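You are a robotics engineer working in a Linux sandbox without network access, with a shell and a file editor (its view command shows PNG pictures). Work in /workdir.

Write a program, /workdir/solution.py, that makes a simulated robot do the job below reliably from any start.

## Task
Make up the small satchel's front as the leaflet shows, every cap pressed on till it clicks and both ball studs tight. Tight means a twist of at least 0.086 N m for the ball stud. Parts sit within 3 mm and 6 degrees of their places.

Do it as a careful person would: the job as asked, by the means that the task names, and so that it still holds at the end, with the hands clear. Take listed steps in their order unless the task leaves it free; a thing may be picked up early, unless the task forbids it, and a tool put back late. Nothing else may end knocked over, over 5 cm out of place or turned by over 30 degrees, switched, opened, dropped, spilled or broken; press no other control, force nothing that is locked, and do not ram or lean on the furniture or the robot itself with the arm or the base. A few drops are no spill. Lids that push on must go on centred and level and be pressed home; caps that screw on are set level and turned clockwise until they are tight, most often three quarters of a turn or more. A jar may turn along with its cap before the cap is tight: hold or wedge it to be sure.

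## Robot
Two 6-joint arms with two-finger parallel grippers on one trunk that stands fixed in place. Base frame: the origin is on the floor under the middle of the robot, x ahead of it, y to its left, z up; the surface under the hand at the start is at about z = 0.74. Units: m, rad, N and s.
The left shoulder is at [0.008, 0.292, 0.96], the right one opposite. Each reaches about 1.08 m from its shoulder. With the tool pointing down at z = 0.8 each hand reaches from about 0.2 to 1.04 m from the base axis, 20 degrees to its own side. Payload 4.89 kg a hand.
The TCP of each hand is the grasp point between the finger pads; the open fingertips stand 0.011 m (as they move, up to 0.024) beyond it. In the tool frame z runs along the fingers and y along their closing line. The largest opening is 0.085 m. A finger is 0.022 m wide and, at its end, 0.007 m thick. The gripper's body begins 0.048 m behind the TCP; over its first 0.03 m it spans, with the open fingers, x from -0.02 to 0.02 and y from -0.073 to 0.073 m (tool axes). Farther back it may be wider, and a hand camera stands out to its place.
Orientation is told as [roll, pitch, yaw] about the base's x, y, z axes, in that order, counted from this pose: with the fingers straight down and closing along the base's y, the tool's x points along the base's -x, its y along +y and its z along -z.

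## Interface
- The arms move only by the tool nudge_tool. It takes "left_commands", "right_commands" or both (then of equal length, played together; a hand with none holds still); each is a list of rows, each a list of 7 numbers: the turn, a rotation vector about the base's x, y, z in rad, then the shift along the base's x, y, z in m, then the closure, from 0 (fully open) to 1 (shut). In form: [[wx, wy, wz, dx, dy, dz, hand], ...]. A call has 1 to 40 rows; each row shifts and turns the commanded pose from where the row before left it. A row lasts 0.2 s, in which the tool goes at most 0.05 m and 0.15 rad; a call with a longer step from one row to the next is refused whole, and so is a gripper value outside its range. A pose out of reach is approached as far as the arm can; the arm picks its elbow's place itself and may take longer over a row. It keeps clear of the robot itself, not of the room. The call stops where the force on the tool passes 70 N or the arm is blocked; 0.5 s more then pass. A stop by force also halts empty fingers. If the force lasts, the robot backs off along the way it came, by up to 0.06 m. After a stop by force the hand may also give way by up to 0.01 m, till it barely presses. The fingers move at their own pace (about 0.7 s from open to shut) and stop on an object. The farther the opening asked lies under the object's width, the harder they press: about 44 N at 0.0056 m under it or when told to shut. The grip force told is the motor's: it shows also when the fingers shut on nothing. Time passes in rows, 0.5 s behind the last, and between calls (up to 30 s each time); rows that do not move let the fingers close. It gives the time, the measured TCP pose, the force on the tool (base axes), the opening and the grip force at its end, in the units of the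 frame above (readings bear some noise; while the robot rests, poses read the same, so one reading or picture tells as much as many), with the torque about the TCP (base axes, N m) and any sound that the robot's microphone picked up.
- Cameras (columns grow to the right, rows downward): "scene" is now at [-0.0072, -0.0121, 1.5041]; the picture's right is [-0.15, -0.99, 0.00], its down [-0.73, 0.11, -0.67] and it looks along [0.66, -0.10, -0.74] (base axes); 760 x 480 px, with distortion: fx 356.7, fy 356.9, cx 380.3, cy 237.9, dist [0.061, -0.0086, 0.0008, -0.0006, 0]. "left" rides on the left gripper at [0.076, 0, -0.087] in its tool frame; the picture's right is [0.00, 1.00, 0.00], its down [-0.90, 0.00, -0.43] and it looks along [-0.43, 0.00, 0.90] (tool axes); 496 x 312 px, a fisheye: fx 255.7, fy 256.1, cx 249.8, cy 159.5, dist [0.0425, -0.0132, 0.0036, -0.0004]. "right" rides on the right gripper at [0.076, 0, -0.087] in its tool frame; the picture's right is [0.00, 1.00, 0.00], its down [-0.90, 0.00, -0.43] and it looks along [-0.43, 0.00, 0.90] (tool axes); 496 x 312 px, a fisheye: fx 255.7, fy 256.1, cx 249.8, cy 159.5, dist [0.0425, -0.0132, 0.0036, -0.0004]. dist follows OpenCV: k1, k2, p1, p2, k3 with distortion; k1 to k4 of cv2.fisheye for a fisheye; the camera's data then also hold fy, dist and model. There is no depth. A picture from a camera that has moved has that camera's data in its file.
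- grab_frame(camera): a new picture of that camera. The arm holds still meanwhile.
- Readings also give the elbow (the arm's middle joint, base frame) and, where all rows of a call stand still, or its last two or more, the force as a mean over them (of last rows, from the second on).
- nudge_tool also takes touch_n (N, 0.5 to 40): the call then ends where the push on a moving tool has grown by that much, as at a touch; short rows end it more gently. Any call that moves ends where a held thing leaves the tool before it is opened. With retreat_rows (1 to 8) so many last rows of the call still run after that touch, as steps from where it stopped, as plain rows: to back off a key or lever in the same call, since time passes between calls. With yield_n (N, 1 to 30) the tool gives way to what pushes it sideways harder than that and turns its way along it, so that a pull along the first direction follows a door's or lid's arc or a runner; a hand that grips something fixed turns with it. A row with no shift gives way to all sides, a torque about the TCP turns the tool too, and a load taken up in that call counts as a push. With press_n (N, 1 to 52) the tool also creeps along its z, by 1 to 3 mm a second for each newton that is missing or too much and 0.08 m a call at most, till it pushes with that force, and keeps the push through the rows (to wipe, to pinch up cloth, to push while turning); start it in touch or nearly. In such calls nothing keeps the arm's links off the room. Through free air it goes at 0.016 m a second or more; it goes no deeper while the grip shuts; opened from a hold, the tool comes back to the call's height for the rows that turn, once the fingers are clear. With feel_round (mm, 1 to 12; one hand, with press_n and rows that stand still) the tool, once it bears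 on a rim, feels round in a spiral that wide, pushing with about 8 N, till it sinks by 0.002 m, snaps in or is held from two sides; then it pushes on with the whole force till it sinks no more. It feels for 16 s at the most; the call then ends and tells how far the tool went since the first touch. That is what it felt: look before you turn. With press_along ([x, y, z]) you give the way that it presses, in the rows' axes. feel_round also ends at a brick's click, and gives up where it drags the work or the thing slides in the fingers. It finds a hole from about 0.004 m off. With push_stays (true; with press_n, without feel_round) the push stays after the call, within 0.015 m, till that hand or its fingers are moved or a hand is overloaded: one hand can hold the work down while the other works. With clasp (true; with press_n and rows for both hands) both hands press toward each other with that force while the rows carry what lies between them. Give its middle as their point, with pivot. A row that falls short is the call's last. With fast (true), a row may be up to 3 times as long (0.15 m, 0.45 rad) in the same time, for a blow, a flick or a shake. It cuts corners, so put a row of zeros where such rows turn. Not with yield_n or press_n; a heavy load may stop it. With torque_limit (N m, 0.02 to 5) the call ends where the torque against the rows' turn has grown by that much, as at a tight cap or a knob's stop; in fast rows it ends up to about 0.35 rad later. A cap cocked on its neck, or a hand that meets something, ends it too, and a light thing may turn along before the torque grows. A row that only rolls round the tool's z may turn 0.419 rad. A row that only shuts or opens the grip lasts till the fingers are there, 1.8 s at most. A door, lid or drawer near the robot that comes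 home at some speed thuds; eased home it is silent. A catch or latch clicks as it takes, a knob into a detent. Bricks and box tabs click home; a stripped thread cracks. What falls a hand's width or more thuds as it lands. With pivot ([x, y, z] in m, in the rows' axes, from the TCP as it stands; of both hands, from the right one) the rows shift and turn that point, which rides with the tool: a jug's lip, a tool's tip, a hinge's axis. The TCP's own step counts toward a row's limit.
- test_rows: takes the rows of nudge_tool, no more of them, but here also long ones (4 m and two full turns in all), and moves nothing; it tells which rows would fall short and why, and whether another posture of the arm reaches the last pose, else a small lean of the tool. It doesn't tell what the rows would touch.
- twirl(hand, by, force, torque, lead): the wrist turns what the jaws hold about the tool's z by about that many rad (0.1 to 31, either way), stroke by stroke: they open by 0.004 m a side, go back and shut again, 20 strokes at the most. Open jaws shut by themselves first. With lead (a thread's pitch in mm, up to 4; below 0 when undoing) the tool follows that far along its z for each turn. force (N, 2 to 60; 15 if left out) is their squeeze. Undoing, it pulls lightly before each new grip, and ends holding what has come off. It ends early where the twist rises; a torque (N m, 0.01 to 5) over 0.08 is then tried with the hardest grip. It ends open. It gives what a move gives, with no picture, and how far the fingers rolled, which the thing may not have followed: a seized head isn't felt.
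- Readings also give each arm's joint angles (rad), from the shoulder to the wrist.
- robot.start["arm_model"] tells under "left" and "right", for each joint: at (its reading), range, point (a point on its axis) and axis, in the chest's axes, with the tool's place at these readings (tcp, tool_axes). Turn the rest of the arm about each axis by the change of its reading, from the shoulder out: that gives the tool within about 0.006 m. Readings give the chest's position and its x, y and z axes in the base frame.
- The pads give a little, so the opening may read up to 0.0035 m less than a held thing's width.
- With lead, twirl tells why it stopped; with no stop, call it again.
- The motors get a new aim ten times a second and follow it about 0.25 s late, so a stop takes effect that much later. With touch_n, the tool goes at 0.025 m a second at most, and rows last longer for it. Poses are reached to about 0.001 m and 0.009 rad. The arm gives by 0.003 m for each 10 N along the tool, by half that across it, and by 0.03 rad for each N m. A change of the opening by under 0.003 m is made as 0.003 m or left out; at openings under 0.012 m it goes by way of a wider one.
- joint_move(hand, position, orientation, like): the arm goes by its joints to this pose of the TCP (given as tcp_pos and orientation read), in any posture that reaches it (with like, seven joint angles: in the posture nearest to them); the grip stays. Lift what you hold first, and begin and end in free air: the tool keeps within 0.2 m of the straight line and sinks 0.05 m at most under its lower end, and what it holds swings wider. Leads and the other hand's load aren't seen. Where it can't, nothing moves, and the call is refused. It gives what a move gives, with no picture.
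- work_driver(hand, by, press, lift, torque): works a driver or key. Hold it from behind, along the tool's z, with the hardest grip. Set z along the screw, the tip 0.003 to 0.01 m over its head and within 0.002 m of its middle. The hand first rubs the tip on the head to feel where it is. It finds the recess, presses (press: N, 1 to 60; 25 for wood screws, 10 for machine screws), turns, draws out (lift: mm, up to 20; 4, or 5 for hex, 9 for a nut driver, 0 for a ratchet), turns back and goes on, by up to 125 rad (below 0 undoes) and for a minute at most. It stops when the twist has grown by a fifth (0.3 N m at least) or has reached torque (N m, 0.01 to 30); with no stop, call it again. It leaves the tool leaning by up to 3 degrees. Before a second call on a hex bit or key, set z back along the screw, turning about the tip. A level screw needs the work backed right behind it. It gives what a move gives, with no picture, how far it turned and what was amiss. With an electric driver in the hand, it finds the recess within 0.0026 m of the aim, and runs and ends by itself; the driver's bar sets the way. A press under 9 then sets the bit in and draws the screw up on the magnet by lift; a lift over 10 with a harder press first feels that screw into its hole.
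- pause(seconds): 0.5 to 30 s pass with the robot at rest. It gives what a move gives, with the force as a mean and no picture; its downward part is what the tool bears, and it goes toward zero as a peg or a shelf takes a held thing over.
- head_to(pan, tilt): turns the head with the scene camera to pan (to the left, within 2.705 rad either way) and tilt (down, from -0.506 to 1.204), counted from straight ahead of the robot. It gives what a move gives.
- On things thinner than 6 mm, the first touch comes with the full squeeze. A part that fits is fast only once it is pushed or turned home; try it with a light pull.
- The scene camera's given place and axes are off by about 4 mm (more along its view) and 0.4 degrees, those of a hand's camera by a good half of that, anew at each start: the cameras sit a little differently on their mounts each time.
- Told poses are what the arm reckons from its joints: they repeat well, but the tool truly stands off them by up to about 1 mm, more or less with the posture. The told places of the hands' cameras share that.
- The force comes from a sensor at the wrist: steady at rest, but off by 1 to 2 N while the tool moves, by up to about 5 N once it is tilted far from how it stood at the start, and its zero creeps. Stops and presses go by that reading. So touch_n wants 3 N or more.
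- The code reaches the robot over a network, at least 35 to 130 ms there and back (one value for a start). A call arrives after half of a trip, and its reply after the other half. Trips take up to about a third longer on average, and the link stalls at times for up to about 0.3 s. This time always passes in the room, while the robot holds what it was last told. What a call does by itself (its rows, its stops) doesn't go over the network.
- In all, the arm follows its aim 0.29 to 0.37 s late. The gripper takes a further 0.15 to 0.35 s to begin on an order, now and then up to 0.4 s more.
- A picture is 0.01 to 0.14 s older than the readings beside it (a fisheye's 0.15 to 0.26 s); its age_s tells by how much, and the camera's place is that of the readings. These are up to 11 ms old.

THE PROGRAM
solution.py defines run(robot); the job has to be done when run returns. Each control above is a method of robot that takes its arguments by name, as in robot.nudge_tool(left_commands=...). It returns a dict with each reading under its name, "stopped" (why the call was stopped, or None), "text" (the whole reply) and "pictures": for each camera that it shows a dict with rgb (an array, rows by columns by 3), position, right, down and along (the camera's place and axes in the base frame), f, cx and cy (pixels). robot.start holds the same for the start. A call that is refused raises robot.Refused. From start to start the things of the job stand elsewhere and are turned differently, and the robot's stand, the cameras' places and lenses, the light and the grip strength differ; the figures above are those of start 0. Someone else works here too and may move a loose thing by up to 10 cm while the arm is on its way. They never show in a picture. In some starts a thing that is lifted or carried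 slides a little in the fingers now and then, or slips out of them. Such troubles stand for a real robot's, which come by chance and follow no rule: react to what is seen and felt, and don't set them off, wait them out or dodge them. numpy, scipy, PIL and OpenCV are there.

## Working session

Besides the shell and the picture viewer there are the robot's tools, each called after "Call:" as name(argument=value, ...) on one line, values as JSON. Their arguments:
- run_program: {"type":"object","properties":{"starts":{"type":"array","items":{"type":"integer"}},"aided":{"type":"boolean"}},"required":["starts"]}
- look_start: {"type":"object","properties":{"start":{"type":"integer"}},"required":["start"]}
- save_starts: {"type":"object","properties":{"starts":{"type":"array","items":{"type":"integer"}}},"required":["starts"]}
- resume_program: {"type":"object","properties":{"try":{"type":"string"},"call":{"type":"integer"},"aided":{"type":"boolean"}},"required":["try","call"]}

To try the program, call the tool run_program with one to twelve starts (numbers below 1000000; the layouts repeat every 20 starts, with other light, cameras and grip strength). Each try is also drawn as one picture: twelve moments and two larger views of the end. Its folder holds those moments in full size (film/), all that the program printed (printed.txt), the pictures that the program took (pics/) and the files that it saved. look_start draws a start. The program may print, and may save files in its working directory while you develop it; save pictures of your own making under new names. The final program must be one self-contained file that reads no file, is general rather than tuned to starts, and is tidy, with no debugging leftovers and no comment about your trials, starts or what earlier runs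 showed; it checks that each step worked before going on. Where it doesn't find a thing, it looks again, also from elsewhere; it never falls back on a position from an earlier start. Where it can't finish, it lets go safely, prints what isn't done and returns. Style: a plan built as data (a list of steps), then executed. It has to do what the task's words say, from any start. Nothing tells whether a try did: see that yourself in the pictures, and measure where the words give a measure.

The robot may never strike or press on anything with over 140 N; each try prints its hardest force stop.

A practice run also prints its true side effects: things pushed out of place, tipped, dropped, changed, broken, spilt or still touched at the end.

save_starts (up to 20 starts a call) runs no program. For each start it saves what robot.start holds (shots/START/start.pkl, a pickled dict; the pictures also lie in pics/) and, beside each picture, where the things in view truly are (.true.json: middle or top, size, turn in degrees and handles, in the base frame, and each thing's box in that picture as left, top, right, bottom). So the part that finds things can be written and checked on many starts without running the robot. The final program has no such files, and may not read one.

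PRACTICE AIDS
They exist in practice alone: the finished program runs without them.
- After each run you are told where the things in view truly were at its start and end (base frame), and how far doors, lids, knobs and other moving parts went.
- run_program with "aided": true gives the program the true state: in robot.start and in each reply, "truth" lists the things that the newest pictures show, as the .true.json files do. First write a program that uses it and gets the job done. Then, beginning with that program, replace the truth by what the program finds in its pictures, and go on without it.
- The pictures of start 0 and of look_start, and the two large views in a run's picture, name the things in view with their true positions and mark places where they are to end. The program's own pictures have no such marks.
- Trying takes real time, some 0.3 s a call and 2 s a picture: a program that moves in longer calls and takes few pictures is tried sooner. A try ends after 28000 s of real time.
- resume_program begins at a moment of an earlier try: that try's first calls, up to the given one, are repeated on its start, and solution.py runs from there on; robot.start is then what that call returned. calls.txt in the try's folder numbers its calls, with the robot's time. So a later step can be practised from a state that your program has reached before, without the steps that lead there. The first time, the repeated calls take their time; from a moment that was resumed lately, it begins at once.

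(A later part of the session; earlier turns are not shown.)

```bash
cd /workdir; cat dev/p3_*.py dev/p4_*.py
```

```text
# ---------------------------------------------------------------- pictures

def tint_of(rgb):
    logs = np.log(rgb + 0.03)
    return logs[..., ::2] - logs[..., 1:2]


def likeness(tints, colour):
    """From 0 to 1, how well each (least tint, greatest tint) meets a colour's ranges."""
    low, high = np.array(colour, np.float32).T
    return np.prod(np.clip(0.5 + np.minimum(tints[..., 2:] - low, high - tints[..., :2]) / 0.06, 0, 1), axis=-1)


def white_balance(images):
    """The gains that make the commonest nearly grey tint, the table's, grey."""
    rgb = np.concatenate([cv2.blur(image, (3, 3)).reshape(-1, 3)[::3] for image in images]) / 255
    tints = tint_of(rgb[(rgb.min(1) > 0.25) & (rgb.max(1) < 0.95)])
    grey = np.array([0.04, -0.10])
    for radius in (0.2, 0.12, 0.08, 0.06, 0.06):
        grey = np.median(tints[np.linalg.norm(tints - grey, axis=1) < radius], axis=0)
    return np.exp(-1.06 * np.array([grey[0], 0, grey[1]]))


class Picture:
    """A picture with its lens; pose is the camera's, and screens are (pose, box) pairs that hide things."""

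    def __init__(self, data, gains=1.0):
        raw = cv2.GaussianBlur(data['rgb'].astype(np.float32) / 255, (0, 0), 0.6)
        self.rgb = raw * np.float32(gains)
        self.lab = cv2.cvtColor(self.rgb / np.float32(np.max(gains)), cv2.COLOR_RGB2Lab)
        ceiling = np.maximum(raw.max((0, 1)), 0.85)
        burnt = 0.15 * np.clip((raw / ceiling - 0.93) / 0.05, 0, 1)  # an overexposed channel is brighter than it reads
        self.tint = np.dstack([tint_of(self.rgb) - burnt[..., 1:2], tint_of(self.rgb) + burnt[..., ::2]])
        self.focal, self.centre = np.array([data['f'], data['fy']]), np.array([data['cx'], data['cy']])
        self.bend, self.fisheye = np.array(data['dist'], float), data['model'] == 'fisheye'
        self.pose = frame(data['position'])
        axes = np.array([data['right'], data['down'], data['along']]).T
        self.pose[:3, :3] = Rotation.from_matrix(axes).as_matrix()
        self.screens = []

    def pixels(self, points):
        """Where points in the camera's frame fall in the picture."""
        x, y, z = np.moveaxis(points, -1, 0)
        k = self.bend
        if self.fisheye:
            radius = np.hypot(x, y) + 1e-12
            angle = np.arctan2(radius, z)
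            scale = angle * np.polyval([*k[::-1], 1], np.minimum(angle, 1.4) ** 2) / radius
            u, v = x * scale, y * scale
        else:
            x, y = x / np.maximum(z, 1e-3), y / np.maximum(z, 1e-3)
            square = x * x + y * y
            scale = np.polyval([k[4], k[1], k[0], 1], np.minimum(square, 3))
            u = x * scale + 2 * k[2] * x * y + k[3] * (square + 2 * x * x)
            v = y * scale + 2 * k[3] * x * y + k[2] * (square + 2 * y * y)
        return np.stack([u, v], -1) * self.focal + self.centre

    def project(self, points):
        return self.pixels(carry(inverse(self.pose), points))

    def shows(self, points, margin=3):
        """Which points in the base frame lie in the picture and behind no screen."""
        pixels = self.project(points)
        seen = np.all((pixels > margin) & (pixels < np.array(self.rgb.shape[1::-1]) - 1 - margin), axis=-1)
        for pose, (low, high) in self.screens:
            back = inverse(pose)
            eye = carry(back, self.pose[:3, 3])
            way = carry(back, points) - eye + 1e-12
            first, second = (low - eye) / way, (high - eye) / way
            enter, leave = np.minimum(first, second).max(-1), np.maximum(first, second).min(-1)
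            seen &= (enter > leave) | (enter > 1) | (leave < 0)
        return seen


def sample(image, pixels):
    pixels = pixels.astype(np.float32)
    return cv2.remap(image, pixels[..., 0], pixels[..., 1], cv2.INTER_CUBIC, borderMode=cv2.BORDER_REPLICATE)


# ---------------------------------------------------------------- fitting a shape's edges

# How many pixels off an edge is sought, round by round.
NEAR = (5, 3.5, 2.5, 1.5, 1.5)
FAR = (9, 7, *NEAR)


def edge_offsets(picture, pixels, normals, kinds, reach):
    """For each pixel, the offset along its normal to the best edge of its kind, and that edge's worth."""
    steps = np.arange(-int(2 * reach) - 5, int(2 * reach) + 6) / 2
    across = pixels[:, None] + normals[:, None] * steps[:, None]
    sideways = normals[:, None, ::-1] * (0.7, -0.7)
    profile = sum(sample(picture.lab, across + k * sideways) for k in (-1, 0, 1)) / 3
    step = np.linalg.norm(profile[:, 6:-2] - profile[:, 2:-6], axis=-1)
    light = profile[..., 0] * kinds[:, None]
    before, after = light[:, 4:-4] - light[:, :-8], light[:, 4:-4] - light[:, 8:]
    is_step = (kinds == STEP)[:, None]
    response = np.where(is_step, step, (before + after) / 2)
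    strength = np.maximum(np.where(is_step, step / 2, np.minimum(before, after)), 0)[:, 1:-1]
    left, middle, right = response[:, :-2], response[:, 1:-1], response[:, 2:]
    places = steps[5:-5] + 0.25 * np.clip((right - left) / (2 * middle - left - right + 1e-6), -1, 1)
    worth = np.where((middle >= left) & (middle > right), strength ** 2 / (strength ** 2 + 9), 0)
    best = np.argmax(worth * np.exp(-0.5 * (places / reach) ** 2), axis=1)
    rows = np.arange(len(best))
    return places[rows, best], worth[rows, best]


def match_edges(picture, shape, in_camera, reach):
    """The shape's visible edge points, with the edge that each one finds in the picture."""
    points, directions, kinds = shape.contour(inverse(in_camera)[:3, 3])
    if not isinstance(shape, Pads):
        seen = picture.shows(carry(picture.pose @ in_camera, points))
        points, directions, kinds = points[seen], directions[seen], kinds[seen]
    if len(points) == 0:
        return points, np.zeros((0, 2)), np.zeros((0, 2)), np.zeros(0), np.zeros(0)
    pixels = picture.pixels(carry(in_camera, points))
    normals = unit(picture.pixels(carry(in_camera, points + 1e-4 * directions)) - pixels)[:, ::-1] * (1, -1)
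    offsets, worth = edge_offsets(picture, pixels, normals, kinds, reach)
    return points, normals, pixels + normals * offsets[:, None], offsets, worth


def align(sights, spread, reaches):
    """Finds the changes that lay each (picture, shape, changes -> pose in camera) on its edges.

    spread is how large each change is likely to be. Gives the changes,
    and the share of each sight's edges that the picture bears out.
    """
    spread = np.maximum(spread, 1e-7)
    changes, steps = np.zeros(len(spread)), np.eye(len(spread)) * 1e-5
    for reach in reaches:
        matches = [match_edges(picture, shape, place(changes), reach) for picture, shape, place in sights]
        worth = np.concatenate([match[4] for match in matches])

        def misses(at):
            return np.concatenate([np.sum((picture.pixels(carry(place(at), points)) - found) * normals, axis=1)
                                   for (picture, _, place), (points, normals, found, _, _) in zip(sights, matches)])

        miss = misses(changes)
        slopes = np.stack([misses(changes + step) - miss for step in steps], -1) / 1e-5
        move = np.zeros(len(spread))
        for _ in range(4):
            weights = 2 * worth / (1 + ((miss + slopes @ move) / (0.3 * reach)) ** 2) ** 2
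            stiffness = slopes.T @ (slopes * weights[:, None]) + np.diag(spread ** -2)
            move = -np.linalg.solve(stiffness, slopes.T @ (weights * miss) + changes / spread ** 2)
        changes = changes + move
    shares = []
    for picture, shape, place in sights:
        offsets, worth = match_edges(picture, shape, place(changes), 1.5)[3:]
        shares.append(np.sum(worth * np.exp(-(offsets / 0.8) ** 2)) / max(len(worth), 20))
    return changes, shares


@dataclass
class Fit:
    pose: np.ndarray
    share: float


def fit(shape, pose, pictures, spread, reaches=NEAR):
    """Refines a pose in the base frame; spread is in mm and mrad."""
    sights = [(picture, shape, lambda change, back=inverse(picture.pose): back @ varied(pose, change))
              for picture in pictures]
    change, shares = align(sights, np.array(spread) * MM, reaches)
    return Fit(varied(pose, change), float(np.mean(shares)))


# ---------------------------------------------------------------- finding things

# Scores from which a reading is worth a closer look, is believed where it was expected, and is believed anywhere.
FAINT, FAIR, SURE = 0.12, 0.25, 0.36


@dataclass(eq=False)
class Thing:
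    shape: Shape
    pose: np.ndarray
    score: float = 1.0
    inspected: bool = False

    @property
    def middle(self):
        return carry(self.pose, self.shape.box.mean(0))

    @property
    def points(self):
        return carry(self.pose, self.shape.points)

    @property
    def floor(self):
        return self.points[:, 2].min()

    @property
    def resting_tilt(self):
        """The nearest tilt at which it can lie, in degrees."""
        return min(self.shape.tilts, key=lambda tilt: abs(np.radians(tilt) - tilt_of(self.pose)))

    def turned(self, turn):
        """Its pose after a turn about its middle."""
        return frame(self.middle, turn) @ shifted(self.pose, -self.middle)

    def repeats(self, other, pictures):
        """Whether this is only another reading of what the pictures show of the other."""
        if self.shape.spots(self.pose)[0][0] != other.shape.spots(other.pose)[0][0]:
            return False
        if norm(self.middle - other.middle) > self.shape.reach + other.shape.reach + 0.05:
            return False
        shares = []
        for picture in [picture for picture in pictures if picture.shows(self.middle)] or pictures:
            hulls = [cv2.convexHull(picture.project(thing.points).astype(np.float32)) for thing in (self, other)]
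            shares.append(cv2.intersectConvexConvex(*hulls)[0] / max(1, min(map(cv2.contourArea, hulls))))
        return np.mean(shares) > 0.4


def is_round(shape, pose):
    """Whether the shape looks the same however it is turned about the vertical."""
    return isinstance(shape, Turned) and abs(pose[2, 2]) > 0.99


def colour_match(shape, pose, pictures):
    """From 0 to 1, how well the pictures show the shape's colours where this pose puts them."""
    matches = []
    for colour, spots in shape.spots(pose):
        points = carry(pose, spots)
        values = np.concatenate([likeness(sample(picture.tint, picture.project(points)[None])[0], colour)
                                 [picture.shows(points)] for picture in pictures])
        matches.append(values.mean() if len(values) else 0.0)
    return matches[0] * np.mean(matches) ** 0.5


def socket_match(thing, pictures):
    """From 0.5 to 1, how well the pictures bear out a cap's way up: its socket shows as a dark middle."""
    shape, upright = thing.shape, thing.resting_tilt == 0
    if not isinstance(shape, Turned) or not shape.socket or thing.resting_tilt == 90:
        return 1.0
    end = np.vstack([(0, 0), arc(0, 0, 0.65 * shape.radius / MM, 0, 360)])
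    points = carry(thing.pose, raised(end, upright * shape.height / MM))
    lights = [sample(picture.lab[..., 0], picture.project(points)[None])[0]
              for picture in pictures if picture.shows(points[0])]
    ratio = np.mean([light[0] / (np.median(light[1:]) + 1) for light in lights] or [1])
    return float(np.interp(ratio, (0.72, 0.88), (0.5, 1) if upright else (1, 0.5)))


def judged(shape, pose, pictures, spread, reaches=NEAR):
    """Fits a shape near a pose, and scores it by its edges and its colours."""
    pictures = [picture for picture in pictures if picture.shows(carry(pose, shape.inner)).mean() > 0.3]
    if not pictures:
        return Thing(shape, pose, 0.0)
    result = fit(shape, pose, pictures, spread, reaches)
    return Thing(shape, result.pose, result.share * colour_match(shape, result.pose, pictures))


def best(things):
    return max(things, key=lambda thing: thing.score)


def level_reading(guess, pictures):
    """Judges a guess, also the other way round, and a long thing also shifted along its length."""
    shape = guess.shape
    if is_round(shape, guess.pose):
        return judged(shape, guess.pose, pictures, [3, 3, 2.5, 0, 0, 0])
    size = np.ptp(shape.box, axis=0)
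    shifts = (0, -5 * MM, 5 * MM) if size.max() > 3 * np.median(size) else (0,)
    return best(judged(shape, shifted(guess.turned(UP * yaw), shift * guess.pose[:3, np.argmax(size)]), pictures,
                       [3, 3, 2.5, 0, 0, 80]) for yaw in (0, np.pi) for shift in shifts)


def slanted_reading(thing, pictures):
    """A clearly better reading in which the thing is propped up at one side, or else the thing itself."""
    shape, spread = thing.shape, [5, 5, 6, 200, 200, 100]
    across = np.minimum(1, 0.045 / np.ptp(shape.box, axis=0))
    turns = [sign * angle * across[1 - axis] ** 0.7 * thing.pose[:3, axis]
             for axis in (0, 1) for sign in (-1, 1) for angle in (0.4, 0.85)]
    slanted = best(judged(shape, thing.turned(turn), pictures, spread, FAR) for turn in [np.zeros(3), *turns])
    for _ in range(2):
        slanted = best([slanted, *(judged(shape, slanted.turned(angle * slanted.pose[:3, 2]), pictures, spread, FAR)
                                   for angle in (0, np.pi))])
    return slanted if slanted.score > thing.score + 0.08 else thing


class TopView:
    """What some pictures show of level planes, as maps whose rows run along x and columns along y."""

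    def __init__(self, pictures, centre, half_size, cell=1.5 * MM):
        self.pictures, self.cell, self.cache = pictures, cell, {}
        self.counts = 4 * np.ceil(np.broadcast_to(half_size, 2) / cell / 2).astype(int)
        self.corner = np.array(centre[:2]) - cell * (self.counts - 1) / 2

    def places(self, cells):
        return self.corner + self.cell * np.asarray(cells)

    def layers(self, height):
        """Each picture's weights and tints at this height, and their mean edges as doubled angles."""
        height = round(height / 0.003) * 0.003
        if height not in self.cache:
            coarse = self.places(np.moveaxis(np.indices(self.counts // 4), 0, -1) * 4 + 1.5)
            points = np.dstack([coarse, np.full(coarse.shape[:2], height)])
            size = tuple(self.counts[::-1].tolist())
            weights, tints, edges = [], [], []
            for picture in self.pictures:
                pixels = cv2.resize(picture.project(points), size)
                weights.append(cv2.resize(picture.shows(points, 6).astype(np.float32), size))
                tints.append(sample(picture.tint, pixels))
                lab = sample(picture.lab, pixels)
                by_x, by_y = cv2.Sobel(lab, -1, 0, 1) / 4, cv2.Sobel(lab, -1, 1, 0) / 4
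                edge = np.dstack([np.sum(by_x ** 2 - by_y ** 2, -1), np.sum(2 * by_x * by_y, -1)])
                edges.append(edge / (np.sum(by_x ** 2 + by_y ** 2, -1)[..., None] + 60))
            weights = np.array(weights) / np.maximum(np.sum(weights, 0), 1)
            self.cache[height] = weights, np.array(tints), np.sum(weights[..., None] * edges, 0)
        return self.cache[height]

    def coloured(self, colour, height):
        weights, tints, _ = self.layers(height)
        return np.sum(weights * likeness(tints, colour), 0)

    def guesses(self, shape, tilt, floor, bears, least):
        """The likeliest places of a shape that lies at this tilt on this floor."""
        rest = shape.rest(tilt)
        points, directions, kinds = shape.contour(carry(inverse(rest), 0.2 * UP))
        chosen = np.flatnonzero(kinds == STEP)[::max(1, np.sum(kinds == STEP) // 60)]
        points, directions = carry(rest, points[chosen]), directions[chosen] @ rest[:3, :3].T
        colour, spots = shape.spots(rest)[0]
        spots = carry(rest, spots[::max(1, len(spots) // 25)])
        height = floor + np.median(points[:, 2])
        tinted = self.coloured(colour, height).astype(np.float32)
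        edges, slants, tints = (cv2.GaussianBlur(layer, (0, 0), 0.8).ravel()
                                for layer in (*np.moveaxis(self.layers(height)[2], -1, 0), tinted))
        radius = int(np.linalg.norm(points[:, :2], axis=1).max() / self.cell) + 2
        cells = np.argwhere(cv2.blur(tinted, (5, 5)) > 0.3)
        cells = cells[np.all((cells >= radius) & (cells < self.counts - radius), axis=1)
                      & ((cells.sum(1) % 2 == 0) | (radius < 30))]
        cells = cells[bears(self.places(cells), floor)]
        strides = np.array([self.counts[1], 1])
        starts = (cells @ strides)[:, None]
        yaws = [0.0] if is_round(shape, rest) else np.linspace(0, 2 * np.pi, 12 + 2 * radius, endpoint=False)
        worths = []
        for yaw in yaws:
            on_edges, on_spots = (starts + np.round(carry(level((0, 0, 0), yaw), at)[:, :2] / self.cell).astype(int)
                                  @ strides for at in (points, spots))
            doubled = 2 * (np.arctan2(directions[:, 1], directions[:, 0]) + yaw + np.pi / 2).astype(np.float32)
            outline = (edges[on_edges] @ np.cos(doubled) + slants[on_edges] @ np.sin(doubled)) / len(points)
            worths.append((outline + tints[on_spots].mean(1)) / 2)
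        worths, guesses = np.array(worths), []
        peaks = worths.max(0)
        while len(guesses) < 12 and len(peaks) and peaks.max() > least:
            peak = np.argmax(peaks)
            pose = level((*self.places(cells[peak]), floor), yaws[np.argmax(worths[:, peak])]) @ rest
            guesses.append(Thing(shape, pose, peaks[peak]))
            peaks[np.linalg.norm(cells - cells[peak], axis=1) < max(6, radius / 3)] = 0
        return guesses

    def find(self, shape, floors, bears, count, known=(), astray=False):
        """Readings of about count things of this shape, on those floors for which bears(places, floor) holds.

        Known things are passed over. A thing that is astray may lie in any way.
        """
        things = []
        for tilt in shape.tilts if astray or shape is STUD else (0,):
            guesses = [guess for floor in floors for guess in self.guesses(shape, tilt, floor, bears, 0.45 - astray / 10)]
            chosen = []
            for guess in sorted(guesses, key=lambda guess: -guess.score):
                if (len(chosen) < 2 * count and not any(guess.repeats(other, self.pictures) for other in known)
                        and sum(guess.repeats(other, self.pictures) for other in chosen) < 2):
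                    chosen.append(guess)
            things += [level_reading(guess, self.pictures) for guess in chosen]
            if astray and chosen and best(things).score < (SURE if isinstance(shape, Turned) and shape.socket else 0.5):
                things += [slanted_reading(thing, self.pictures) for thing in things[-len(chosen):][:2]]
        for thing in things:
            thing.score *= socket_match(thing, self.pictures) if astray else 1
        return things


def find_satchel(view):
    """The satchel's pose, or None."""
    found = [thing for thing in view.find(SATCHEL, [TABLE], lambda places, floor: slice(None), 2) if thing.score > 0.2]
    return lifted(best(found).pose, FACE - best(found).pose[2, 3]) if found else None


def find_wall(scene):
    """The y of the wall on the right, from the dark crease along its foot."""
    xs, ys = np.arange(0.36, 0.95, 0.004), np.arange(-0.9, -0.4, 0.002)
    points = np.stack(np.meshgrid(xs, ys, TABLE, indexing='ij'), -1)[:, :, 0]
    light = sample(scene.lab[..., 0], scene.project(points))
    return float(ys[6 + np.argmax(np.median(light[:, 12:] + light[:, :-12] - 2 * light[:, 6:-6], axis=0))])


def find_board(view, satchel, outward):
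    """The corners of the wooden board on one side of the satchel, or None."""
    wood = (view.coloured(WOOD, BOARD) > 0.6).astype(np.uint8)
    wood = cv2.morphologyEx(wood, cv2.MORPH_OPEN, np.ones((5, 5), np.uint8))
    wood = cv2.morphologyEx(wood, cv2.MORPH_CLOSE, np.ones((7, 7), np.uint8))
    patches = [view.places(outline[:, 0, ::-1]).astype(np.float32)
               for outline in cv2.findContours(wood, cv2.RETR_EXTERNAL, cv2.CHAIN_APPROX_SIMPLE)[0]]
    patches = [patch for patch in patches if cv2.contourArea(patch) > 0.004 and 0.42 < patch[:, 0].mean() < 0.95
               and (patch[:, 1].mean() - satchel[1, 3]) * outward > 0.1]
    return raised(cv2.boxPoints(cv2.minAreaRect(np.vstack(patches))) / MM, BOARD / MM) if patches else None


def find_leaflet(scene, behind):
    """The pose of the leaflet's foot: it is a busy patch with a calm border, farther off than behind."""
    light = scene.lab[..., 0]
    slope = np.hypot(cv2.Sobel(light, -1, 0, 1), cv2.Sobel(light, -1, 1, 0)) / 4
    busy = cv2.GaussianBlur(slope ** 2 / (slope ** 2 + 25), (0, 0), 1.2)
    inside = raised(lattice((-195, 15), (195, 255), 30), 0)
    outside = along(raised(rounded(228, -20, 315, 1, 1), 0), 25 * MM)[0]
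    places = lattice((behind[0] + 0.06, behind[1] - 0.3, TABLE), (behind[0] + 0.36, behind[1] + 0.3, TABLE), 0.01)
    things = []
    for yaw in np.radians(np.arange(-120, -59, 5)):
        pose = level((0, 0, 0), yaw) @ LEAFLET_REST
        within, around = (sample(busy, scene.project(places[:, None] + carry(pose, points))).mean(1)
                          for points in (inside, outside))
        things.append(Thing(LEAFLET, shifted(pose, places[np.argmax(within - around)]), np.max(within - around)))
    fits = [fit(LEAFLET, thing.pose, [scene], [20, 20, 0, 0, 0, 80])
            for thing in sorted(things, key=lambda thing: -thing.score)[:4]]
    return max(fits, key=lambda result: result.share).pose
```

```bash
cd /workdir; cat dev/p5_*.py dev/p6_*.py
```

```text
# ---------------------------------------------------------------- moving a hand

class Trouble(Exception):
    """Something didn't go as it should; it can be tried again."""


class Slip(Trouble):
    """A part has left the fingers."""


class GiveUp(Exception):
    """The job can't be finished."""


class Hand:
    """One arm. Its pose is reckoned in the frame that its own camera sees."""

    HOUSING = WRIST_RADIUS * unit(lattice((-1, -1, -1), (1, 1, 1), 1))

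    def __init__(self, robot, side):
        self.robot, self.side, self.outward = robot, side, 1 if side == 'left' else -1
        self.base = np.array([0.06, 0.42 * self.outward, 0.96])
        self.mount, self.gains, self.rise, self.offset = CAMERA_MOUNT, 1.0, 0.0, np.zeros(3)
        self.heard_snap = False
        self.note(robot.start)
        self.closure = 0.0

    def note(self, reply):
        self.told = np.array(reply[f'{self.side}_tcp_pos'])
        self.pose = frame(self.told + self.offset,
                          Rotation.from_euler('xyz', reply[f'{self.side}_orientation']).as_rotvec())
        self.gap, self.grip = reply[f'{self.side}_finger_gap'], reply[f'{self.side}_grasp_force']
        self.heard_snap |= any(line.startswith('heard') and 'snap' in line
                               for line in reply.get('text', '').splitlines())
        return reply.get('stopped')

    def posture(self, pose):
        """For a pose of the hand: points on the wrist's housings, the arm's stretch, and whether the wrist can take it."""
        wrist = pose[:3, 3] + WRIST * pose[:3, 2]
        x, y, _ = wrist - self.base
        azimuth = np.arctan2(y, x) + self.outward * np.arcsin(min(1, 0.134 / np.hypot(x, y)))
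        across = np.array([-np.sin(azimuth), np.cos(azimuth), 0])
        back = unit(np.cross(pose[:3, 2], across))
        joints = wrist + np.array([0 * back, 0.1 * back, 0.1 * back + 0.127 * self.outward * across])
        roll = np.arctan2(back @ pose[:3, 1], -back @ pose[:3, 0])
        possible = (abs(roll) < 2.75 and abs(yaw_of(pose)) < 2.6 and abs(across @ pose[:3, 2]) < 0.88
                    and abs(pose[2, 1]) < 0.55 and tilt_of(pose) < 1.6 and norm(wrist[:2]) > 0.25)
        return (joints[:, None] + self.HOUSING).reshape(-1, 3), norm(joints[2] - self.base), possible

    def rows(self, poses, step=None):
        """Rows through these poses, with a halt at each; climbs and descents go at half speed."""
        rows = []
        for start, end in zip([self.pose, *poses], poses):
            way = difference(end, start)
            if norm(way) > 1e-6:
                path = [start, *glide(start, end, step or (0.02 if abs(way[2]) > norm(way[:2]) else 0.04), 0.14)]
                changes = [difference(after, before) for before, after in zip(path, path[1:])]
                rows += [[*change[3:].tolist(), *change[:3].tolist(), self.closure] for change in changes] + self.still(1)
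        return rows

    def still(self, count):
        return [[0.0] * 6 + [self.closure]] * count

    def play(self, rows, **options):
        """Plays rows; gives the reason if they were stopped."""
        for first in range(0, len(rows), 40):
            stopped = self.note(self.robot.nudge_tool(**{f'{self.side}_commands': rows[first:first + 40]}, **options))
            if stopped and 'left the tool' in stopped:
                raise Slip(f'a part slipped from the {self.side} hand')
            if stopped:
                return stopped
        return None

    def move(self, *poses, step=None):
        stopped = self.play(self.rows(poses, step))
        error = difference(poses[-1], self.pose)
        if stopped or norm(error[:3]) > 0.008 or norm(error[3:]) > 0.08:
            raise Trouble(f'the {self.side} arm fell short of its goal')

    def feel(self, goal, force=4.0, step=2 * MM):
        """Goes toward the goal till it touches something; gives how high above the goal it ends."""
        self.play(self.rows([goal], step), touch_n=force)
        return self.pose[2, 3] - goal[2, 3]

    def settle(self, target, shift=0.4 * MM, turn=0.012):
        """Corrects the pose by way of small detours, since the arm ignores very small steps."""
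        for _ in range(5):
            error = difference(target, self.pose)
            turned = max(abs(error[5]), norm(error[3:5]) / 2) > turn
            if not turned and norm(error[:2]) < shift and abs(error[2]) < 2.5 * shift:
                return
            goal = target if turned else shifted(self.pose, error[:3])
            self.move(varied(goal, np.array([0, 0, 0.003, 0, 0, 0.02 * turned])), goal)

    def ask_gap(self, gap):
        """Sets the opening for the rows to come."""
        self.closure = float(np.clip(1 - gap / FULL_GAP, 0, 1))

    def set_gap(self, gap):
        self.ask_gap(gap)
        self.play(self.still(2))

    @property
    def holds(self):
        return self.closure > 0 and self.grip > 8 and self.gap > FULL_GAP * (1 - self.closure) + 1.5 * MM

    def snapshot(self):
        return self.robot.grab_frame(camera=self.side)['pictures'][self.side]

    def develop(self, data):
        """The Picture of a snapshot that was taken at the present opening."""
        picture = Picture(data, self.gains)
        picture.hand = lifted(picture.pose @ inverse(CAMERA_MOUNT), self.rise)
        picture.pose = picture.hand @ self.mount
        picture.screens = [(picture.hand, box) for box in hand_boxes(self.gap)]
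        return picture

    def look(self):
        picture = self.develop(self.snapshot())
        self.pose, self.offset = picture.hand, picture.hand[:3, 3] - self.told
        return picture

    def calibrate(self, pictures, satchel):
        """Finds how the camera sits on the hand from views of the satchel and the open fingers; gives the satchel's pose."""
        sights = [(picture, SATCHEL, lambda change, hand=picture.hand:
                   inverse(hand @ varied(CAMERA_MOUNT, change[:6])) @ varied(satchel, change[6:]))
                  for picture in pictures]
        sights += [(picture, Pads(), lambda change: inverse(varied(CAMERA_MOUNT, change[:6]))) for picture in pictures]
        spread = np.array([3, 3, 3, 6, 6, 6, 6, 6, 3, 0, 0, 40]) * MM
        change = align(sights, spread, FAR)[0]
        satchel = varied(satchel, change[6:])
        self.mount, self.rise = varied(CAMERA_MOUNT, change[:6]), FACE - satchel[2, 3]
        return lifted(satchel, self.rise)


# ---------------------------------------------------------------- what stands where

class Heights:
    """A map of how high things stand, in cells of 1 mm."""

    CORNER, SIZE = np.array([0.0, -0.95]), np.array([1300, 1800])

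    def __init__(self, cells=None):
        self.cells = np.full(self.SIZE, TABLE, np.float32) if cells is None else cells

    @classmethod
    def index(cls, points):
        return np.clip(np.round((points[..., :2] - cls.CORNER) / MM), 0, cls.SIZE - 1).astype(np.int32)

    def at(self, points):
        return self.cells[tuple(np.moveaxis(self.index(points), -1, 0))]

    def paint(self, points):
        """Raises the map over the points' hull to the highest of them."""
        hull = cv2.convexHull(np.ascontiguousarray(self.index(points)[:, ::-1]))
        column, row, width, height = cv2.boundingRect(hull)
        patch = cv2.fillConvexPoly(np.zeros((height, width), np.float32), hull - np.int32([column, row]),
                                   float(points[:, 2].max()))
        area = self.cells[row:row + height, column:column + width]
        np.maximum(area, patch, out=area)

    def grown(self, margin):
        """The map with everything widened by margin mm, or narrowed if that is below 0."""
        kernel = np.ones((2 * abs(margin) + 1,) * 2, np.uint8)
        return Heights((cv2.dilate if margin > 0 else cv2.erode)(self.cells, kernel))


class Room:
    """What is known of the table: the fixtures, the satchel with its parts, and the loose parts."""

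    def __init__(self):
        self.wall, self.leaflet, self.overview = None, None, None
        self.satchel, self.satchel_home = None, None
        self.boards, self.stands = [], []
        self.loose, self.fitted = [], []
        self.failures = []  # poses of a hand that didn't work out

    @property
    def wanted(self):
        return PART_COUNTS - Counter(shape for shape, _ in self.fitted)

    @property
    def missing(self):
        return self.wanted - Counter(thing.shape for thing in self.loose)

    def loose_of(self, shape):
        return [thing for thing in self.loose if thing.shape is shape]

    def forget(self, thing):
        self.loose = [other for other in self.loose if other is not thing]

    def on_satchel(self):
        return [Thing(shape, self.satchel @ seat) for shape, seat in self.fitted]

    def floors(self):
        """The map of the broad surfaces that a loose part may lie on."""
        heights = Heights()
        for board in self.boards:
            heights.paint(board)
        for thing in [Thing(SATCHEL, self.satchel), *self.on_satchel()]:
            heights.paint(carry(thing.pose, thing.shape.blocks[0]))
        return heights

    def heights(self, without=None):
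        """The map of everything that is known to be there."""
        heights = self.floors()
        heights.paint(lattice((0, -1, 2), (2, self.wall, 2), 9))
        for up in np.arange(0, 0.297, 0.008):
            edge = carry(self.leaflet, [(-0.212, up - 0.004, 0.002), (0.212, up - 0.004, 0.002)])
            behind = 0.2 * unit(self.leaflet[:3, 1] * (1, 1, 0))
            heights.paint(np.vstack([edge, edge + behind]) + 0.010 * UP)
        posts = [carry(self.satchel, raised(arc(x, y, 2, 0, 360), height)) for x, y, height in POSTS]
        things = [Thing(SATCHEL, self.satchel), *self.on_satchel(), *self.loose]
        blocks = [carry(thing.pose, block) for thing in things if thing is not without for block in thing.shape.blocks]
        for block in self.stands + posts + blocks:
            heights.paint(block)
        return heights

    def note_stands(self):
        """Adds the stands under the loose parts, and the studs' pedestals, which stand in line with a cap and a concho."""
        standing = [thing for thing in self.loose if tilt_of(thing.pose) < 0.1 and abs(thing.floor - thing.shape.stand) < MM]
        self.stands = [carry(thing.pose, raised(lattice(low, high, 100), -thing.shape.height / MM))
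                       for thing in standing for low, high in RISERS.get(thing.shape, ())]
        feet = [thing.pose[:3, 3] for thing in standing if isinstance(thing.shape, Turned)]
        conchos = [thing.pose[:3, 3] for thing in standing if thing.shape is CONCHO]
        caps = [thing.pose[:3, 3] for thing in standing if thing.shape in (EYE_CAP, NOSE_CAP, RIVET_CAP)]
        feet += [2 * concho - cap for concho in conchos for cap in caps if abs(norm(concho - cap) - 0.045) < 0.004]
        self.stands += [raised(arc(*foot[:2] / MM, radius, 0, 360), PEDESTAL / MM + pin)
                        for foot in feet for radius, pin in ((5, 0), (2.5, 3))]

    def rested(self, thing, slack):
        """The thing at the height of the floor under it, if it is near to one."""
        under = self.floors().at(thing.middle + lattice((-0.01, -0.01, 0), (0.01, 0.01, 0), 0.01)).tolist()
        if np.any(np.isclose(under, BOARD)) and tilt_of(thing.pose) < 0.1:
            under.append(thing.shape.stand)
        drop = min(np.array(under) - thing.floor, key=abs)
        return Thing(thing.shape, lifted(thing.pose, drop if abs(drop) < slack else 0), thing.score)

    def distinct(self, things, view, least):
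        """Those readings that score well enough and repeat no other thing, the best first."""
        known, kept = self.loose + self.on_satchel(), []
        for thing in sorted(things, key=lambda thing: -thing.score * thing.shape.reach ** 0.5):
            if thing.score > least and not any(thing.repeats(other, view.pictures) for other in known + kept):
                kept.append(thing)
        return sorted(kept, key=lambda thing: -thing.score)

    def note(self, things):
        """Adds loose parts; of a shape that there would be too many of, the best seen are kept."""
        things = sorted(self.loose + things, key=lambda thing: -thing.score)
        self.loose = [thing for place, thing in enumerate(things)
                      if sum(other.shape is thing.shape for other in things[:place]) < self.wanted[thing.shape]]

    def laid_out(self, view):
        """The parts that a view shows on their stands or lying flat beside them."""
        floors, found = self.floors(), []

        def bears(places, floor):
            around = places[:, None] + lattice((-0.008, -0.008), (0.008, 0.008), 0.008)
            return np.any(abs(floors.at(around) - min(floor, BOARD)) < MM, axis=1)

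        for shape in PART_COUNTS - Counter(thing.shape for thing in self.loose if thing.score > SURE):
            alike = sum(count for other, count in PART_COUNTS.items() if other.colour == shape.colour)
            found += view.find(shape, [shape.stand, BOARD, TABLE], bears, alike + 2)
        for thing in found:
            thing.score *= 1 if abs(thing.floor - thing.shape.stand) < 3.5 * MM else 0.8
        return [self.rested(thing, 5 * MM) for thing in self.distinct(found, view, FAIR)]

    def strays(self, view, least):
        """The missing parts that a view shows, on whatever they may have fallen."""
        heights, floors, found = self.heights(), self.floors().grown(-6), []
        for shape in self.missing:
            props = heights.grown(int(shape.reach / MM))

            def bears(places, floor, props=props):
                return ((floors.at(places) < floor + 0.005) & (props.at(places) > floor - 0.005)
                        & (heights.at(places) < FACE + 0.05))

            found += view.find(shape, np.arange(TABLE, FACE + 0.016, 0.007), bears, 2, self.loose + self.on_satchel(), True)
        return [self.rested(thing, 2.5 * MM) for thing in self.distinct(found, view, least)]

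    def free_spots(self, without):
        """Two bare places on the table in front of the satchel: one to turn parts over at, one to keep a part at."""
        view, spots = self.overview, []
        places = view.places(np.moveaxis(np.indices(view.counts), 0, -1))
        bare = (view.coloured(GREY, TABLE) > 0.5) & (self.heights(without).at(places) < TABLE + MM)
        room = cv2.distanceTransform(bare.astype(np.uint8), cv2.DIST_L2, 3) * view.cell
        away = np.linalg.norm((places - (self.satchel[0, 3] - 0.2, -0.05)) * (1.5, 1), axis=-1)
        cost = away + 5 * np.maximum(0.10 - room, 0)
        for _ in range(2):
            spots.append(np.r_[places[np.unravel_index(np.argmin(cost), cost.shape)], TABLE])
            cost[np.linalg.norm(places - spots[0][:2], axis=-1) < 0.16] = np.inf
        return spots


class Space:
    """Tells where a hand may be."""

    def __init__(self, room, without=None):
        self.heights, self.failures = room.heights(without), room.failures
        self.tight, self.roomy, self.costs = self.heights.grown(1), self.heights.grown(5), {}

    def cost(self, hand, pose, gap, margin=0.3 * MM, load=np.zeros((0, 3))):
        """0 for an easy pose, more for an awkward or cramped one, infinite for one that can't be."""
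        housings, stretch, possible = hand.posture(pose)
        if not (possible and 0.2 < stretch < 0.81):
            return np.inf
        points = np.vstack([housings, carry(pose, np.vstack([hand_points(round(gap, 3)), load]))])
        cells = tuple(Heights.index(points).T)
        tight, cramped = ((points[:, 2] - layer.cells[cells]).min() < margin for layer in (self.tight, self.roomy))
        return np.inf if tight else 1.5 * cramped + 0.2 * abs(yaw_of(pose)) + 30 * max(0, stretch - 0.77)

    def rate(self, hand, pose, gap, margin=0.3 * MM):
        """Like cost, for a pose to be come at from above; it is dearer once it has failed, and out after two failures."""
        key = hand.side, (pose.round(4) + 0.0).tobytes(), gap, margin
        if key not in self.costs:
            failures = sum(norm(pose[:2, 3] - other[:2, 3]) < 0.008 and norm(pose[:3, :3] - other[:3, :3]) < 0.45
                           for side, other in self.failures if side == hand.side)
            possible = failures < 2 and hand.posture(lifted(pose, 0.03))[1] < 0.805
            self.costs[key] = self.cost(hand, pose, gap, margin) + 5 * failures if possible else np.inf
        return self.costs[key]

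    def hides(self, point, eye):
        """Whether something stands between a point and an eye."""
        ray = point + np.linspace(0.012, 0.09, 20)[:, None] * unit(eye - point)
        return np.any(self.heights.at(ray) > ray[:, 2])
```

```bash
cd /workdir; cat dev/p7_*.py
```

```text
# ---------------------------------------------------------------- choosing grasps and ways

OPENINGS = (10 * MM, 4 * MM)  # how much wider than a part the fingers open to take it, at ease and if need be
RELEASE = 6 * MM  # the same to let it go
ROUGH = 7  # the cost from which a grasp will do only for setting a part down elsewhere
YAWS = np.radians(np.arange(0, 360, 15))
LEANS = (-48, -45, -38, -30, -15, 15, 30, 38, 45, 52, 60, 68, 75, 80, 84, 88)  # degrees; below 0 the camera is underneath

# Where plates are pinched, the best first: the point on the face, the axis that the fingers close along, and the width.
PLATE_PINCHES = {
    FLAP: [((x, 0), 'y', 56.2) for x in (0, -35, 35, -70, 70)],
    POCKET: [((x, 0), 'y', 54.2) for x in (0, -35, 35, -70, 70)],
    BADGE: [((0, 1), 'x', 54.2), ((0, -8), 'x', 54.2), ((0, 10), 'x', 54.2), ((0, -5.7), 'y', 37.5),
            ((0, -15), 'x', 54.2), ((0, 18), 'x', 54.2)],
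    STRAP: [((0, y), 'x', 19.0) for y in (2, -11, 15, -24, 28, -40, 48)],
    TAB: [((0, 5.5), 'x', 20.0), ((0, -3), 'x', 20.0), ((0, -11), 'x', 20.0), ((0, 27), 'x', 27.0), ((0, 11), 'y', 50.0)],
}


@dataclass
class Grasp:
    pose: np.ndarray  # of the hand, in the part's frame
    width: float
    opening: float
    spare: float  # how much deeper the fingers are to go if nothing stops them
    lean: float
    cost: float


@dataclass
class Move:
    """A hand takes a thing to a goal: its seat if the move is final, else a free spot."""

    hand: Hand
    thing: Thing
    grasp: Grasp
    goal: np.ndarray
    cost: float
    final: bool = False


@dataclass
class Drag:
    """A hand sets its shut fingertips on a thing, at this pose, and draws it along."""

    hand: Hand
    thing: Thing
    pose: np.ndarray
    way: np.ndarray
    cost: float


def cheapest(options):
    return min((option for option in options if option and option.cost < np.inf),
               key=lambda option: option.cost, default=None)


def grasps_of(thing):
    """The ways to take a thing as it lies, the best first; lengths are given in mm."""
    shape, tilt, grasps = thing.shape, thing.resting_tilt, []
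    spin = np.arctan2(-thing.pose[2, 1], -thing.pose[2, 0]) if tilt == 90 else 0
    axes = level((0, 0, 0), spin) @ leaning(-tilt)
    slant = np.cross(axes[:3, 2], thing.pose[2, :3])
    bases = [(0, axes)] + [(ROUGH, frame(turn=slant) @ axes)] * (norm(slant) > 0.06)

    def add(cost, pinch, yaw, width, bite, lean=0.0, shift=0.0, spare=0.0):
        """The fingertips reach bite past the pinch, which lies shift off the middle of the pads."""
        for rough, base in bases:
            pose = (frame(np.array(pinch) * MM) @ base @ level((0, 0, 0), yaw) @ leaning(lean)
                    @ frame((-shift * MM, 0, finger_reach(width * MM) - bite * MM)))
            sag = width / 2 * abs(axes[:3, 2] @ pose[:3, 1])
            grasps.extend(Grasp(pose, width * MM, opening, (spare + sag) * MM, lean,
                                cost + rough + abs(lean) / 10 + 2.5 * narrow) for narrow, opening in enumerate(OPENINGS))

    def add_leaning(cost, pinch, yaw, width, bite, depth, shifts=(0, -4, 4, -8, 8)):
        """Grasps whose lowest corner is depth under the pinch."""
        for shift in shifts:
            add(cost + abs(shift) / 5, pinch, yaw, width, min(depth, bite + 1), 0, shift)
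        for lean in LEANS:
            inset = min(11, (depth - bite * np.cos(np.radians(lean))) / np.sin(np.radians(abs(lean))))
            add(cost, pinch, yaw, width, bite, lean, np.sign(lean) * (11 - inset), 0.5)

    if isinstance(shape, Plate):
        for rank, ((x, y), axis, width) in enumerate(PLATE_PINCHES[shape]):
            for yaw in np.array([0, np.pi]) + (axis == 'x') * np.pi / 2:
                for cost, bite in enumerate((2.6, 1.4, 0.4)):
                    add(0.7 * rank + cost ** 2, (x, y, -2), yaw, width, bite, spare=2.6 - bite)
                add_leaning(0.7 * rank + 2, (x, y, -2), yaw, width, 1, 1.4, ())
    elif tilt == 0:
        pinches = {STUD: [(6, 3.5, 0), (18.2, 7, 0)], CONCHO: [(4, 5, 0), (4, 3.4, 1.6), (4, 2.4, 2.6)]}
        for cost, (height, bite, spare) in enumerate(pinches.get(shape, [(4, 2.8, 0.3), (4, 2, 1.1)])):
            for yaw in YAWS:
                for lean, shift in ((0, 0), (0, 4), (0, 8), (6, -6), (12, 6), (20, 6), (28, 7), (36, 7)):
                    for sign in (1, -1)[:1 + (shift != 0)]:
                        add(2 * cost + abs(shift) / 5, (0, 0, height), yaw, 2 * shape.radius / MM, bite,
                            sign * lean, sign * shift, spare)
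    elif tilt == 180:
        for yaw in YAWS:
            add_leaning(0, (0, 0, 2.1), yaw, 2 * shape.radius / MM, 2.4, shape.height / MM - 2.8)
    else:
        radius, length = shape.radius / MM, shape.height / MM
        for turn in (0, np.pi):
            for cost, (height, bite) in enumerate([(18.2, 5), (4, 4), (4, 2)] if shape is STUD else [(2.1, 3)]):
                add_leaning(2 * cost, (0, 0, height), turn, 2 * radius, bite, radius - 1.1)
            add_leaning(1, (0, 0, length / 2), turn + np.pi / 2, length, 3.5, radius - 1.1)
    return sorted(grasps, key=lambda grasp: grasp.cost)


def releases(thing, grasp, spot, seat_yaw, may_stay):
    """(cost, pose) goals at which to let a thing go over a spot: nearer to the right way up, or as it lay if it may stay so."""
    shape, held, goals = thing.shape, inverse(grasp.pose), []
    righted = max(0.05, min(shape.tipping, np.radians(thing.resting_tilt) - 1))
    for lean in {round(-np.degrees(np.arctan2(held[0, 2], held[2, 2])), 1), grasp.lean, *LEANS}:
        part = Thing(shape, leaning(lean) @ held)
        tilt = tilt_of(part.pose)
        lowest = min(part.floor, carry(leaning(lean), hand_points(round(grasp.width, 3)))[:, 2].min(),
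                     WRIST * np.cos(np.radians(lean)) - WRIST_RADIUS - 6 * MM)
        rights = tilt < righted and part.floor - lowest < shape.fall
        if abs(lean) < 90 and rights and part.points[:, 2].max() < 0.04 or may_stay and lean == grasp.lean:
            pose = shifted(part.pose, -np.r_[part.middle[:2], lowest])
            for yaw in YAWS:
                goal = level(spot, yaw) @ pose
                askew = abs(wrap(yaw_of(goal) - seat_yaw)) * isinstance(shape, Plate)
                goals.append((10 + 10 * tilt + 250 * (part.floor - lowest) + 2 * askew, goal))
    return sorted(goals, key=lambda goal: goal[0])


def best_move(space, hands, thing, grasps, goals_for):
    """The cheapest way for one hand to take the thing to one of the (cost, pose) goals for its grasp, or None."""
    move, bound = None, np.inf
    for grasp in grasps:
        for extra, hand in enumerate(hands):
            start = grasp.cost + 0.5 * extra
            if start < bound:
                start += space.rate(hand, thing.pose @ grasp.pose, grasp.width + grasp.opening)
            for cost, goal in goals_for(grasp) if start < bound else ():
                if start + cost < bound:
                    cost += start + space.rate(hand, lifted(goal, 2 * MM) @ grasp.pose, grasp.width + RELEASE)
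                    if cost < bound:
                        move, bound = Move(hand, thing, grasp, goal, cost), cost
    return move


def move_to_spot(room, hands, thing, which):
    """The move that takes the thing to one of the free spots, where it comes to lie better, or None."""
    spot = room.free_spots(thing)[which]
    elsewhere = norm(thing.middle - spot) > 0.06
    return best_move(Space(room, thing), hands, thing, grasps_of(thing),
                     lambda grasp: releases(thing, grasp, spot, yaw_of(room.satchel), elsewhere))


def next_move(room, hands, thing, seat):
    """The move that takes the thing to its seat, or else to a free spot, or None."""
    shape = thing.shape
    if thing.resting_tilt == 0:
        seats = [(0, room.satchel @ seat @ level((0, 0, 0), yaw)) for yaw in (YAWS if isinstance(shape, Turned) else [0])]
        grasps = [grasp for grasp in grasps_of(thing) if grasp.cost < ROUGH and (shape is not STUD or grasp.lean == 0)]
        move = best_move(Space(room, thing), hands, thing, grasps, lambda grasp: seats)
        if move:
            move.final = True
            return move
    return move_to_spot(room, hands, thing, 0)


def clear_neighbour(room, hands, thing):
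    """The move that sets aside another loose part, if that frees this one, or None."""
    for other in room.loose:
        if other is not thing and norm(other.middle - thing.middle) < other.shape.reach + thing.shape.reach + 0.02:
            without = copy(room)
            without.forget(other)
            move = move_to_spot(without, hands, thing, 0) and move_to_spot(room, hands, other, 1)
            if move:
                return move
    return None


def best_drag(space, hands, thing, top, ways, heading):
    """The cheapest way to draw a thing by its top along one of the ways, or None."""
    drags = []
    for yaw in heading + YAWS[::3]:
        for lean, shift in ((0, 0), (0, 5), (0, -5), (8, -8), (-8, 8), (0, 10), (0, -10)):
            pose = level(top, yaw) @ leaning(lean) @ frame((-shift * MM, 0, finger_reach(0)))
            for hand in hands:
                cost = space.rate(hand, lifted(pose, 1.5 * MM), 0) + abs(shift) / 3 + 0.5 * (hand is not hands[0])
                drags += [Drag(hand, thing, pose, way, cost) for way in ways if cost < np.inf]
    for drag in sorted(drags, key=lambda drag: drag.cost):
        steps = np.linspace(UP * 1.5 * MM, drag.way + UP * 1.5 * MM, 2 + int(norm(drag.way) / 0.01))
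        if thing.shape is SATCHEL or all(space.cost(drag.hand, shifted(drag.pose, step), 0) < np.inf for step in steps):
            return drag
    return None


def drag_free(room, hands, thing):
    """The shortest drag that brings a part to where the fingers have room around it, or None."""
    space, heading, floor = Space(room, thing), yaw_of(room.satchel), thing.floor
    body = carry(thing.pose, thing.shape.spots(thing.pose)[0][1])
    body[:, 2] = np.maximum(body[:, 2] - 2.5 * MM, floor + 1.5 * MM)
    clear = body[space.heights.at(body) < body[:, 2]]
    top = thing.middle + UP * (thing.shape.radius if thing.resting_tilt == 90 else thing.shape.height / 2)
    slant = np.radians(thing.resting_tilt) - tilt_of(thing.pose)
    flat = Thing(thing.shape, thing.turned(slant * unit(np.cross(UP, thing.pose[:3, 2]))))
    grasps = [grasp for grasp in grasps_of(flat) if grasp.lean == 0 and grasp.cost < 2.5]
    for length in (0.02, 0.04, 0.06, 0.09, 0.12, 0.16):
        ways = []
        for way in (length * level((0, 0, 0), heading + yaw)[:3, 0] for yaw in YAWS):
            path = clear + np.linspace(0, way, 2 + int(length / 0.004))[:, None]
            under = space.heights.at(body + way).max()
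            end = shifted(flat.pose, way + UP * (under - flat.floor))
            if (np.all(space.heights.at(path) < path[..., 2]) and -0.012 < under - floor < 0.003 and end[0, 3] > 0.38
                    and any(space.rate(hand, end @ grasp.pose, grasp.width + 2 * grasp.opening) < 1.5
                            for grasp in grasps for hand in hands)):
                ways.append(way)
        drag = ways and best_drag(space, hands, thing, top, ways, heading)
        if drag:
            return drag
    return None


def drag_satchel(room, hands, thing):
    """The drag that takes the satchel a little away from a part that lies under its handle or against its side."""
    place = carry(inverse(room.satchel), thing.middle)[:2] / SATCHEL.box[1, :2]
    axis = np.argmax(abs(place))
    way = room.satchel_home - room.satchel[:3, 3] - 0.038 * np.sign(place[axis]) * room.satchel[:3, axis]
    if not 1 < abs(place[axis]) < 1.6 or norm(way) < 0.01:
        return None
    satchel = Thing(SATCHEL, room.satchel)
    return best_drag(Space(room), hands, satchel, room.satchel[:3, 3], [way * (1, 1, 0)], yaw_of(room.satchel))


def viewpoints(space, hand, point, height, count):
    """Poses from which the hand's camera sees a point from different sides, and their cost."""
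    options = []
    for yaw in np.arange(-8, 9) * 0.3:
        for ahead, higher in ((0.01, 0), (0.05, 0), (0.09, 0), (0.01, 0.03), (-0.04, 0.03), (0.01, 0.06)):
            pose = level(point, yaw) @ frame((-ahead, 0, height + higher))
            options.append((space.rate(hand, pose, FULL_GAP, 0.02) + 20 * (abs(ahead - 0.01) + higher)
                            + 3 * space.hides(point, (pose @ CAMERA_MOUNT)[:3, 3]), pose))
    chosen, total = [], 0.0
    for cost, pose in sorted(options, key=lambda option: option[0]):
        if len(chosen) < count and cost < np.inf and all(abs(yaw_of(pose) - yaw_of(other)) > 0.85 for other in chosen):
            chosen.append(pose)
            total += cost
    return sorted(chosen, key=yaw_of), total + 10 * (count - len(chosen))


def way_to(space, hand, goal, load):
    """Poses that lead up and across, in clear air, to a place over the goal."""
    gap = max(hand.gap, FULL_GAP * (1 - hand.closure))
    for by_middle in (False, True):
        for height in (0.80, 0.82, 0.84, 0.86, 0.88, 0.91, 0.95, 1.0):
            first, last = (lifted(pose, max(0, height - pose[2, 3])) for pose in (hand.pose, goal))
            middle = np.array([0.52, 0.12 * hand.outward, max(height, 0.90)])
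            corners = [first, *(level(middle, yaw_of(pose)) for pose in (first, last) if by_middle), last]
            path = [pose for start, end in zip(corners, corners[1:]) for pose in glide(start, end, 0.015, 0.15)]
            if all(space.cost(hand, pose, gap, 0.015, load) < np.inf for pose in path):
                return corners
    raise Trouble(f'the {hand.side} hand has no clear way')
```

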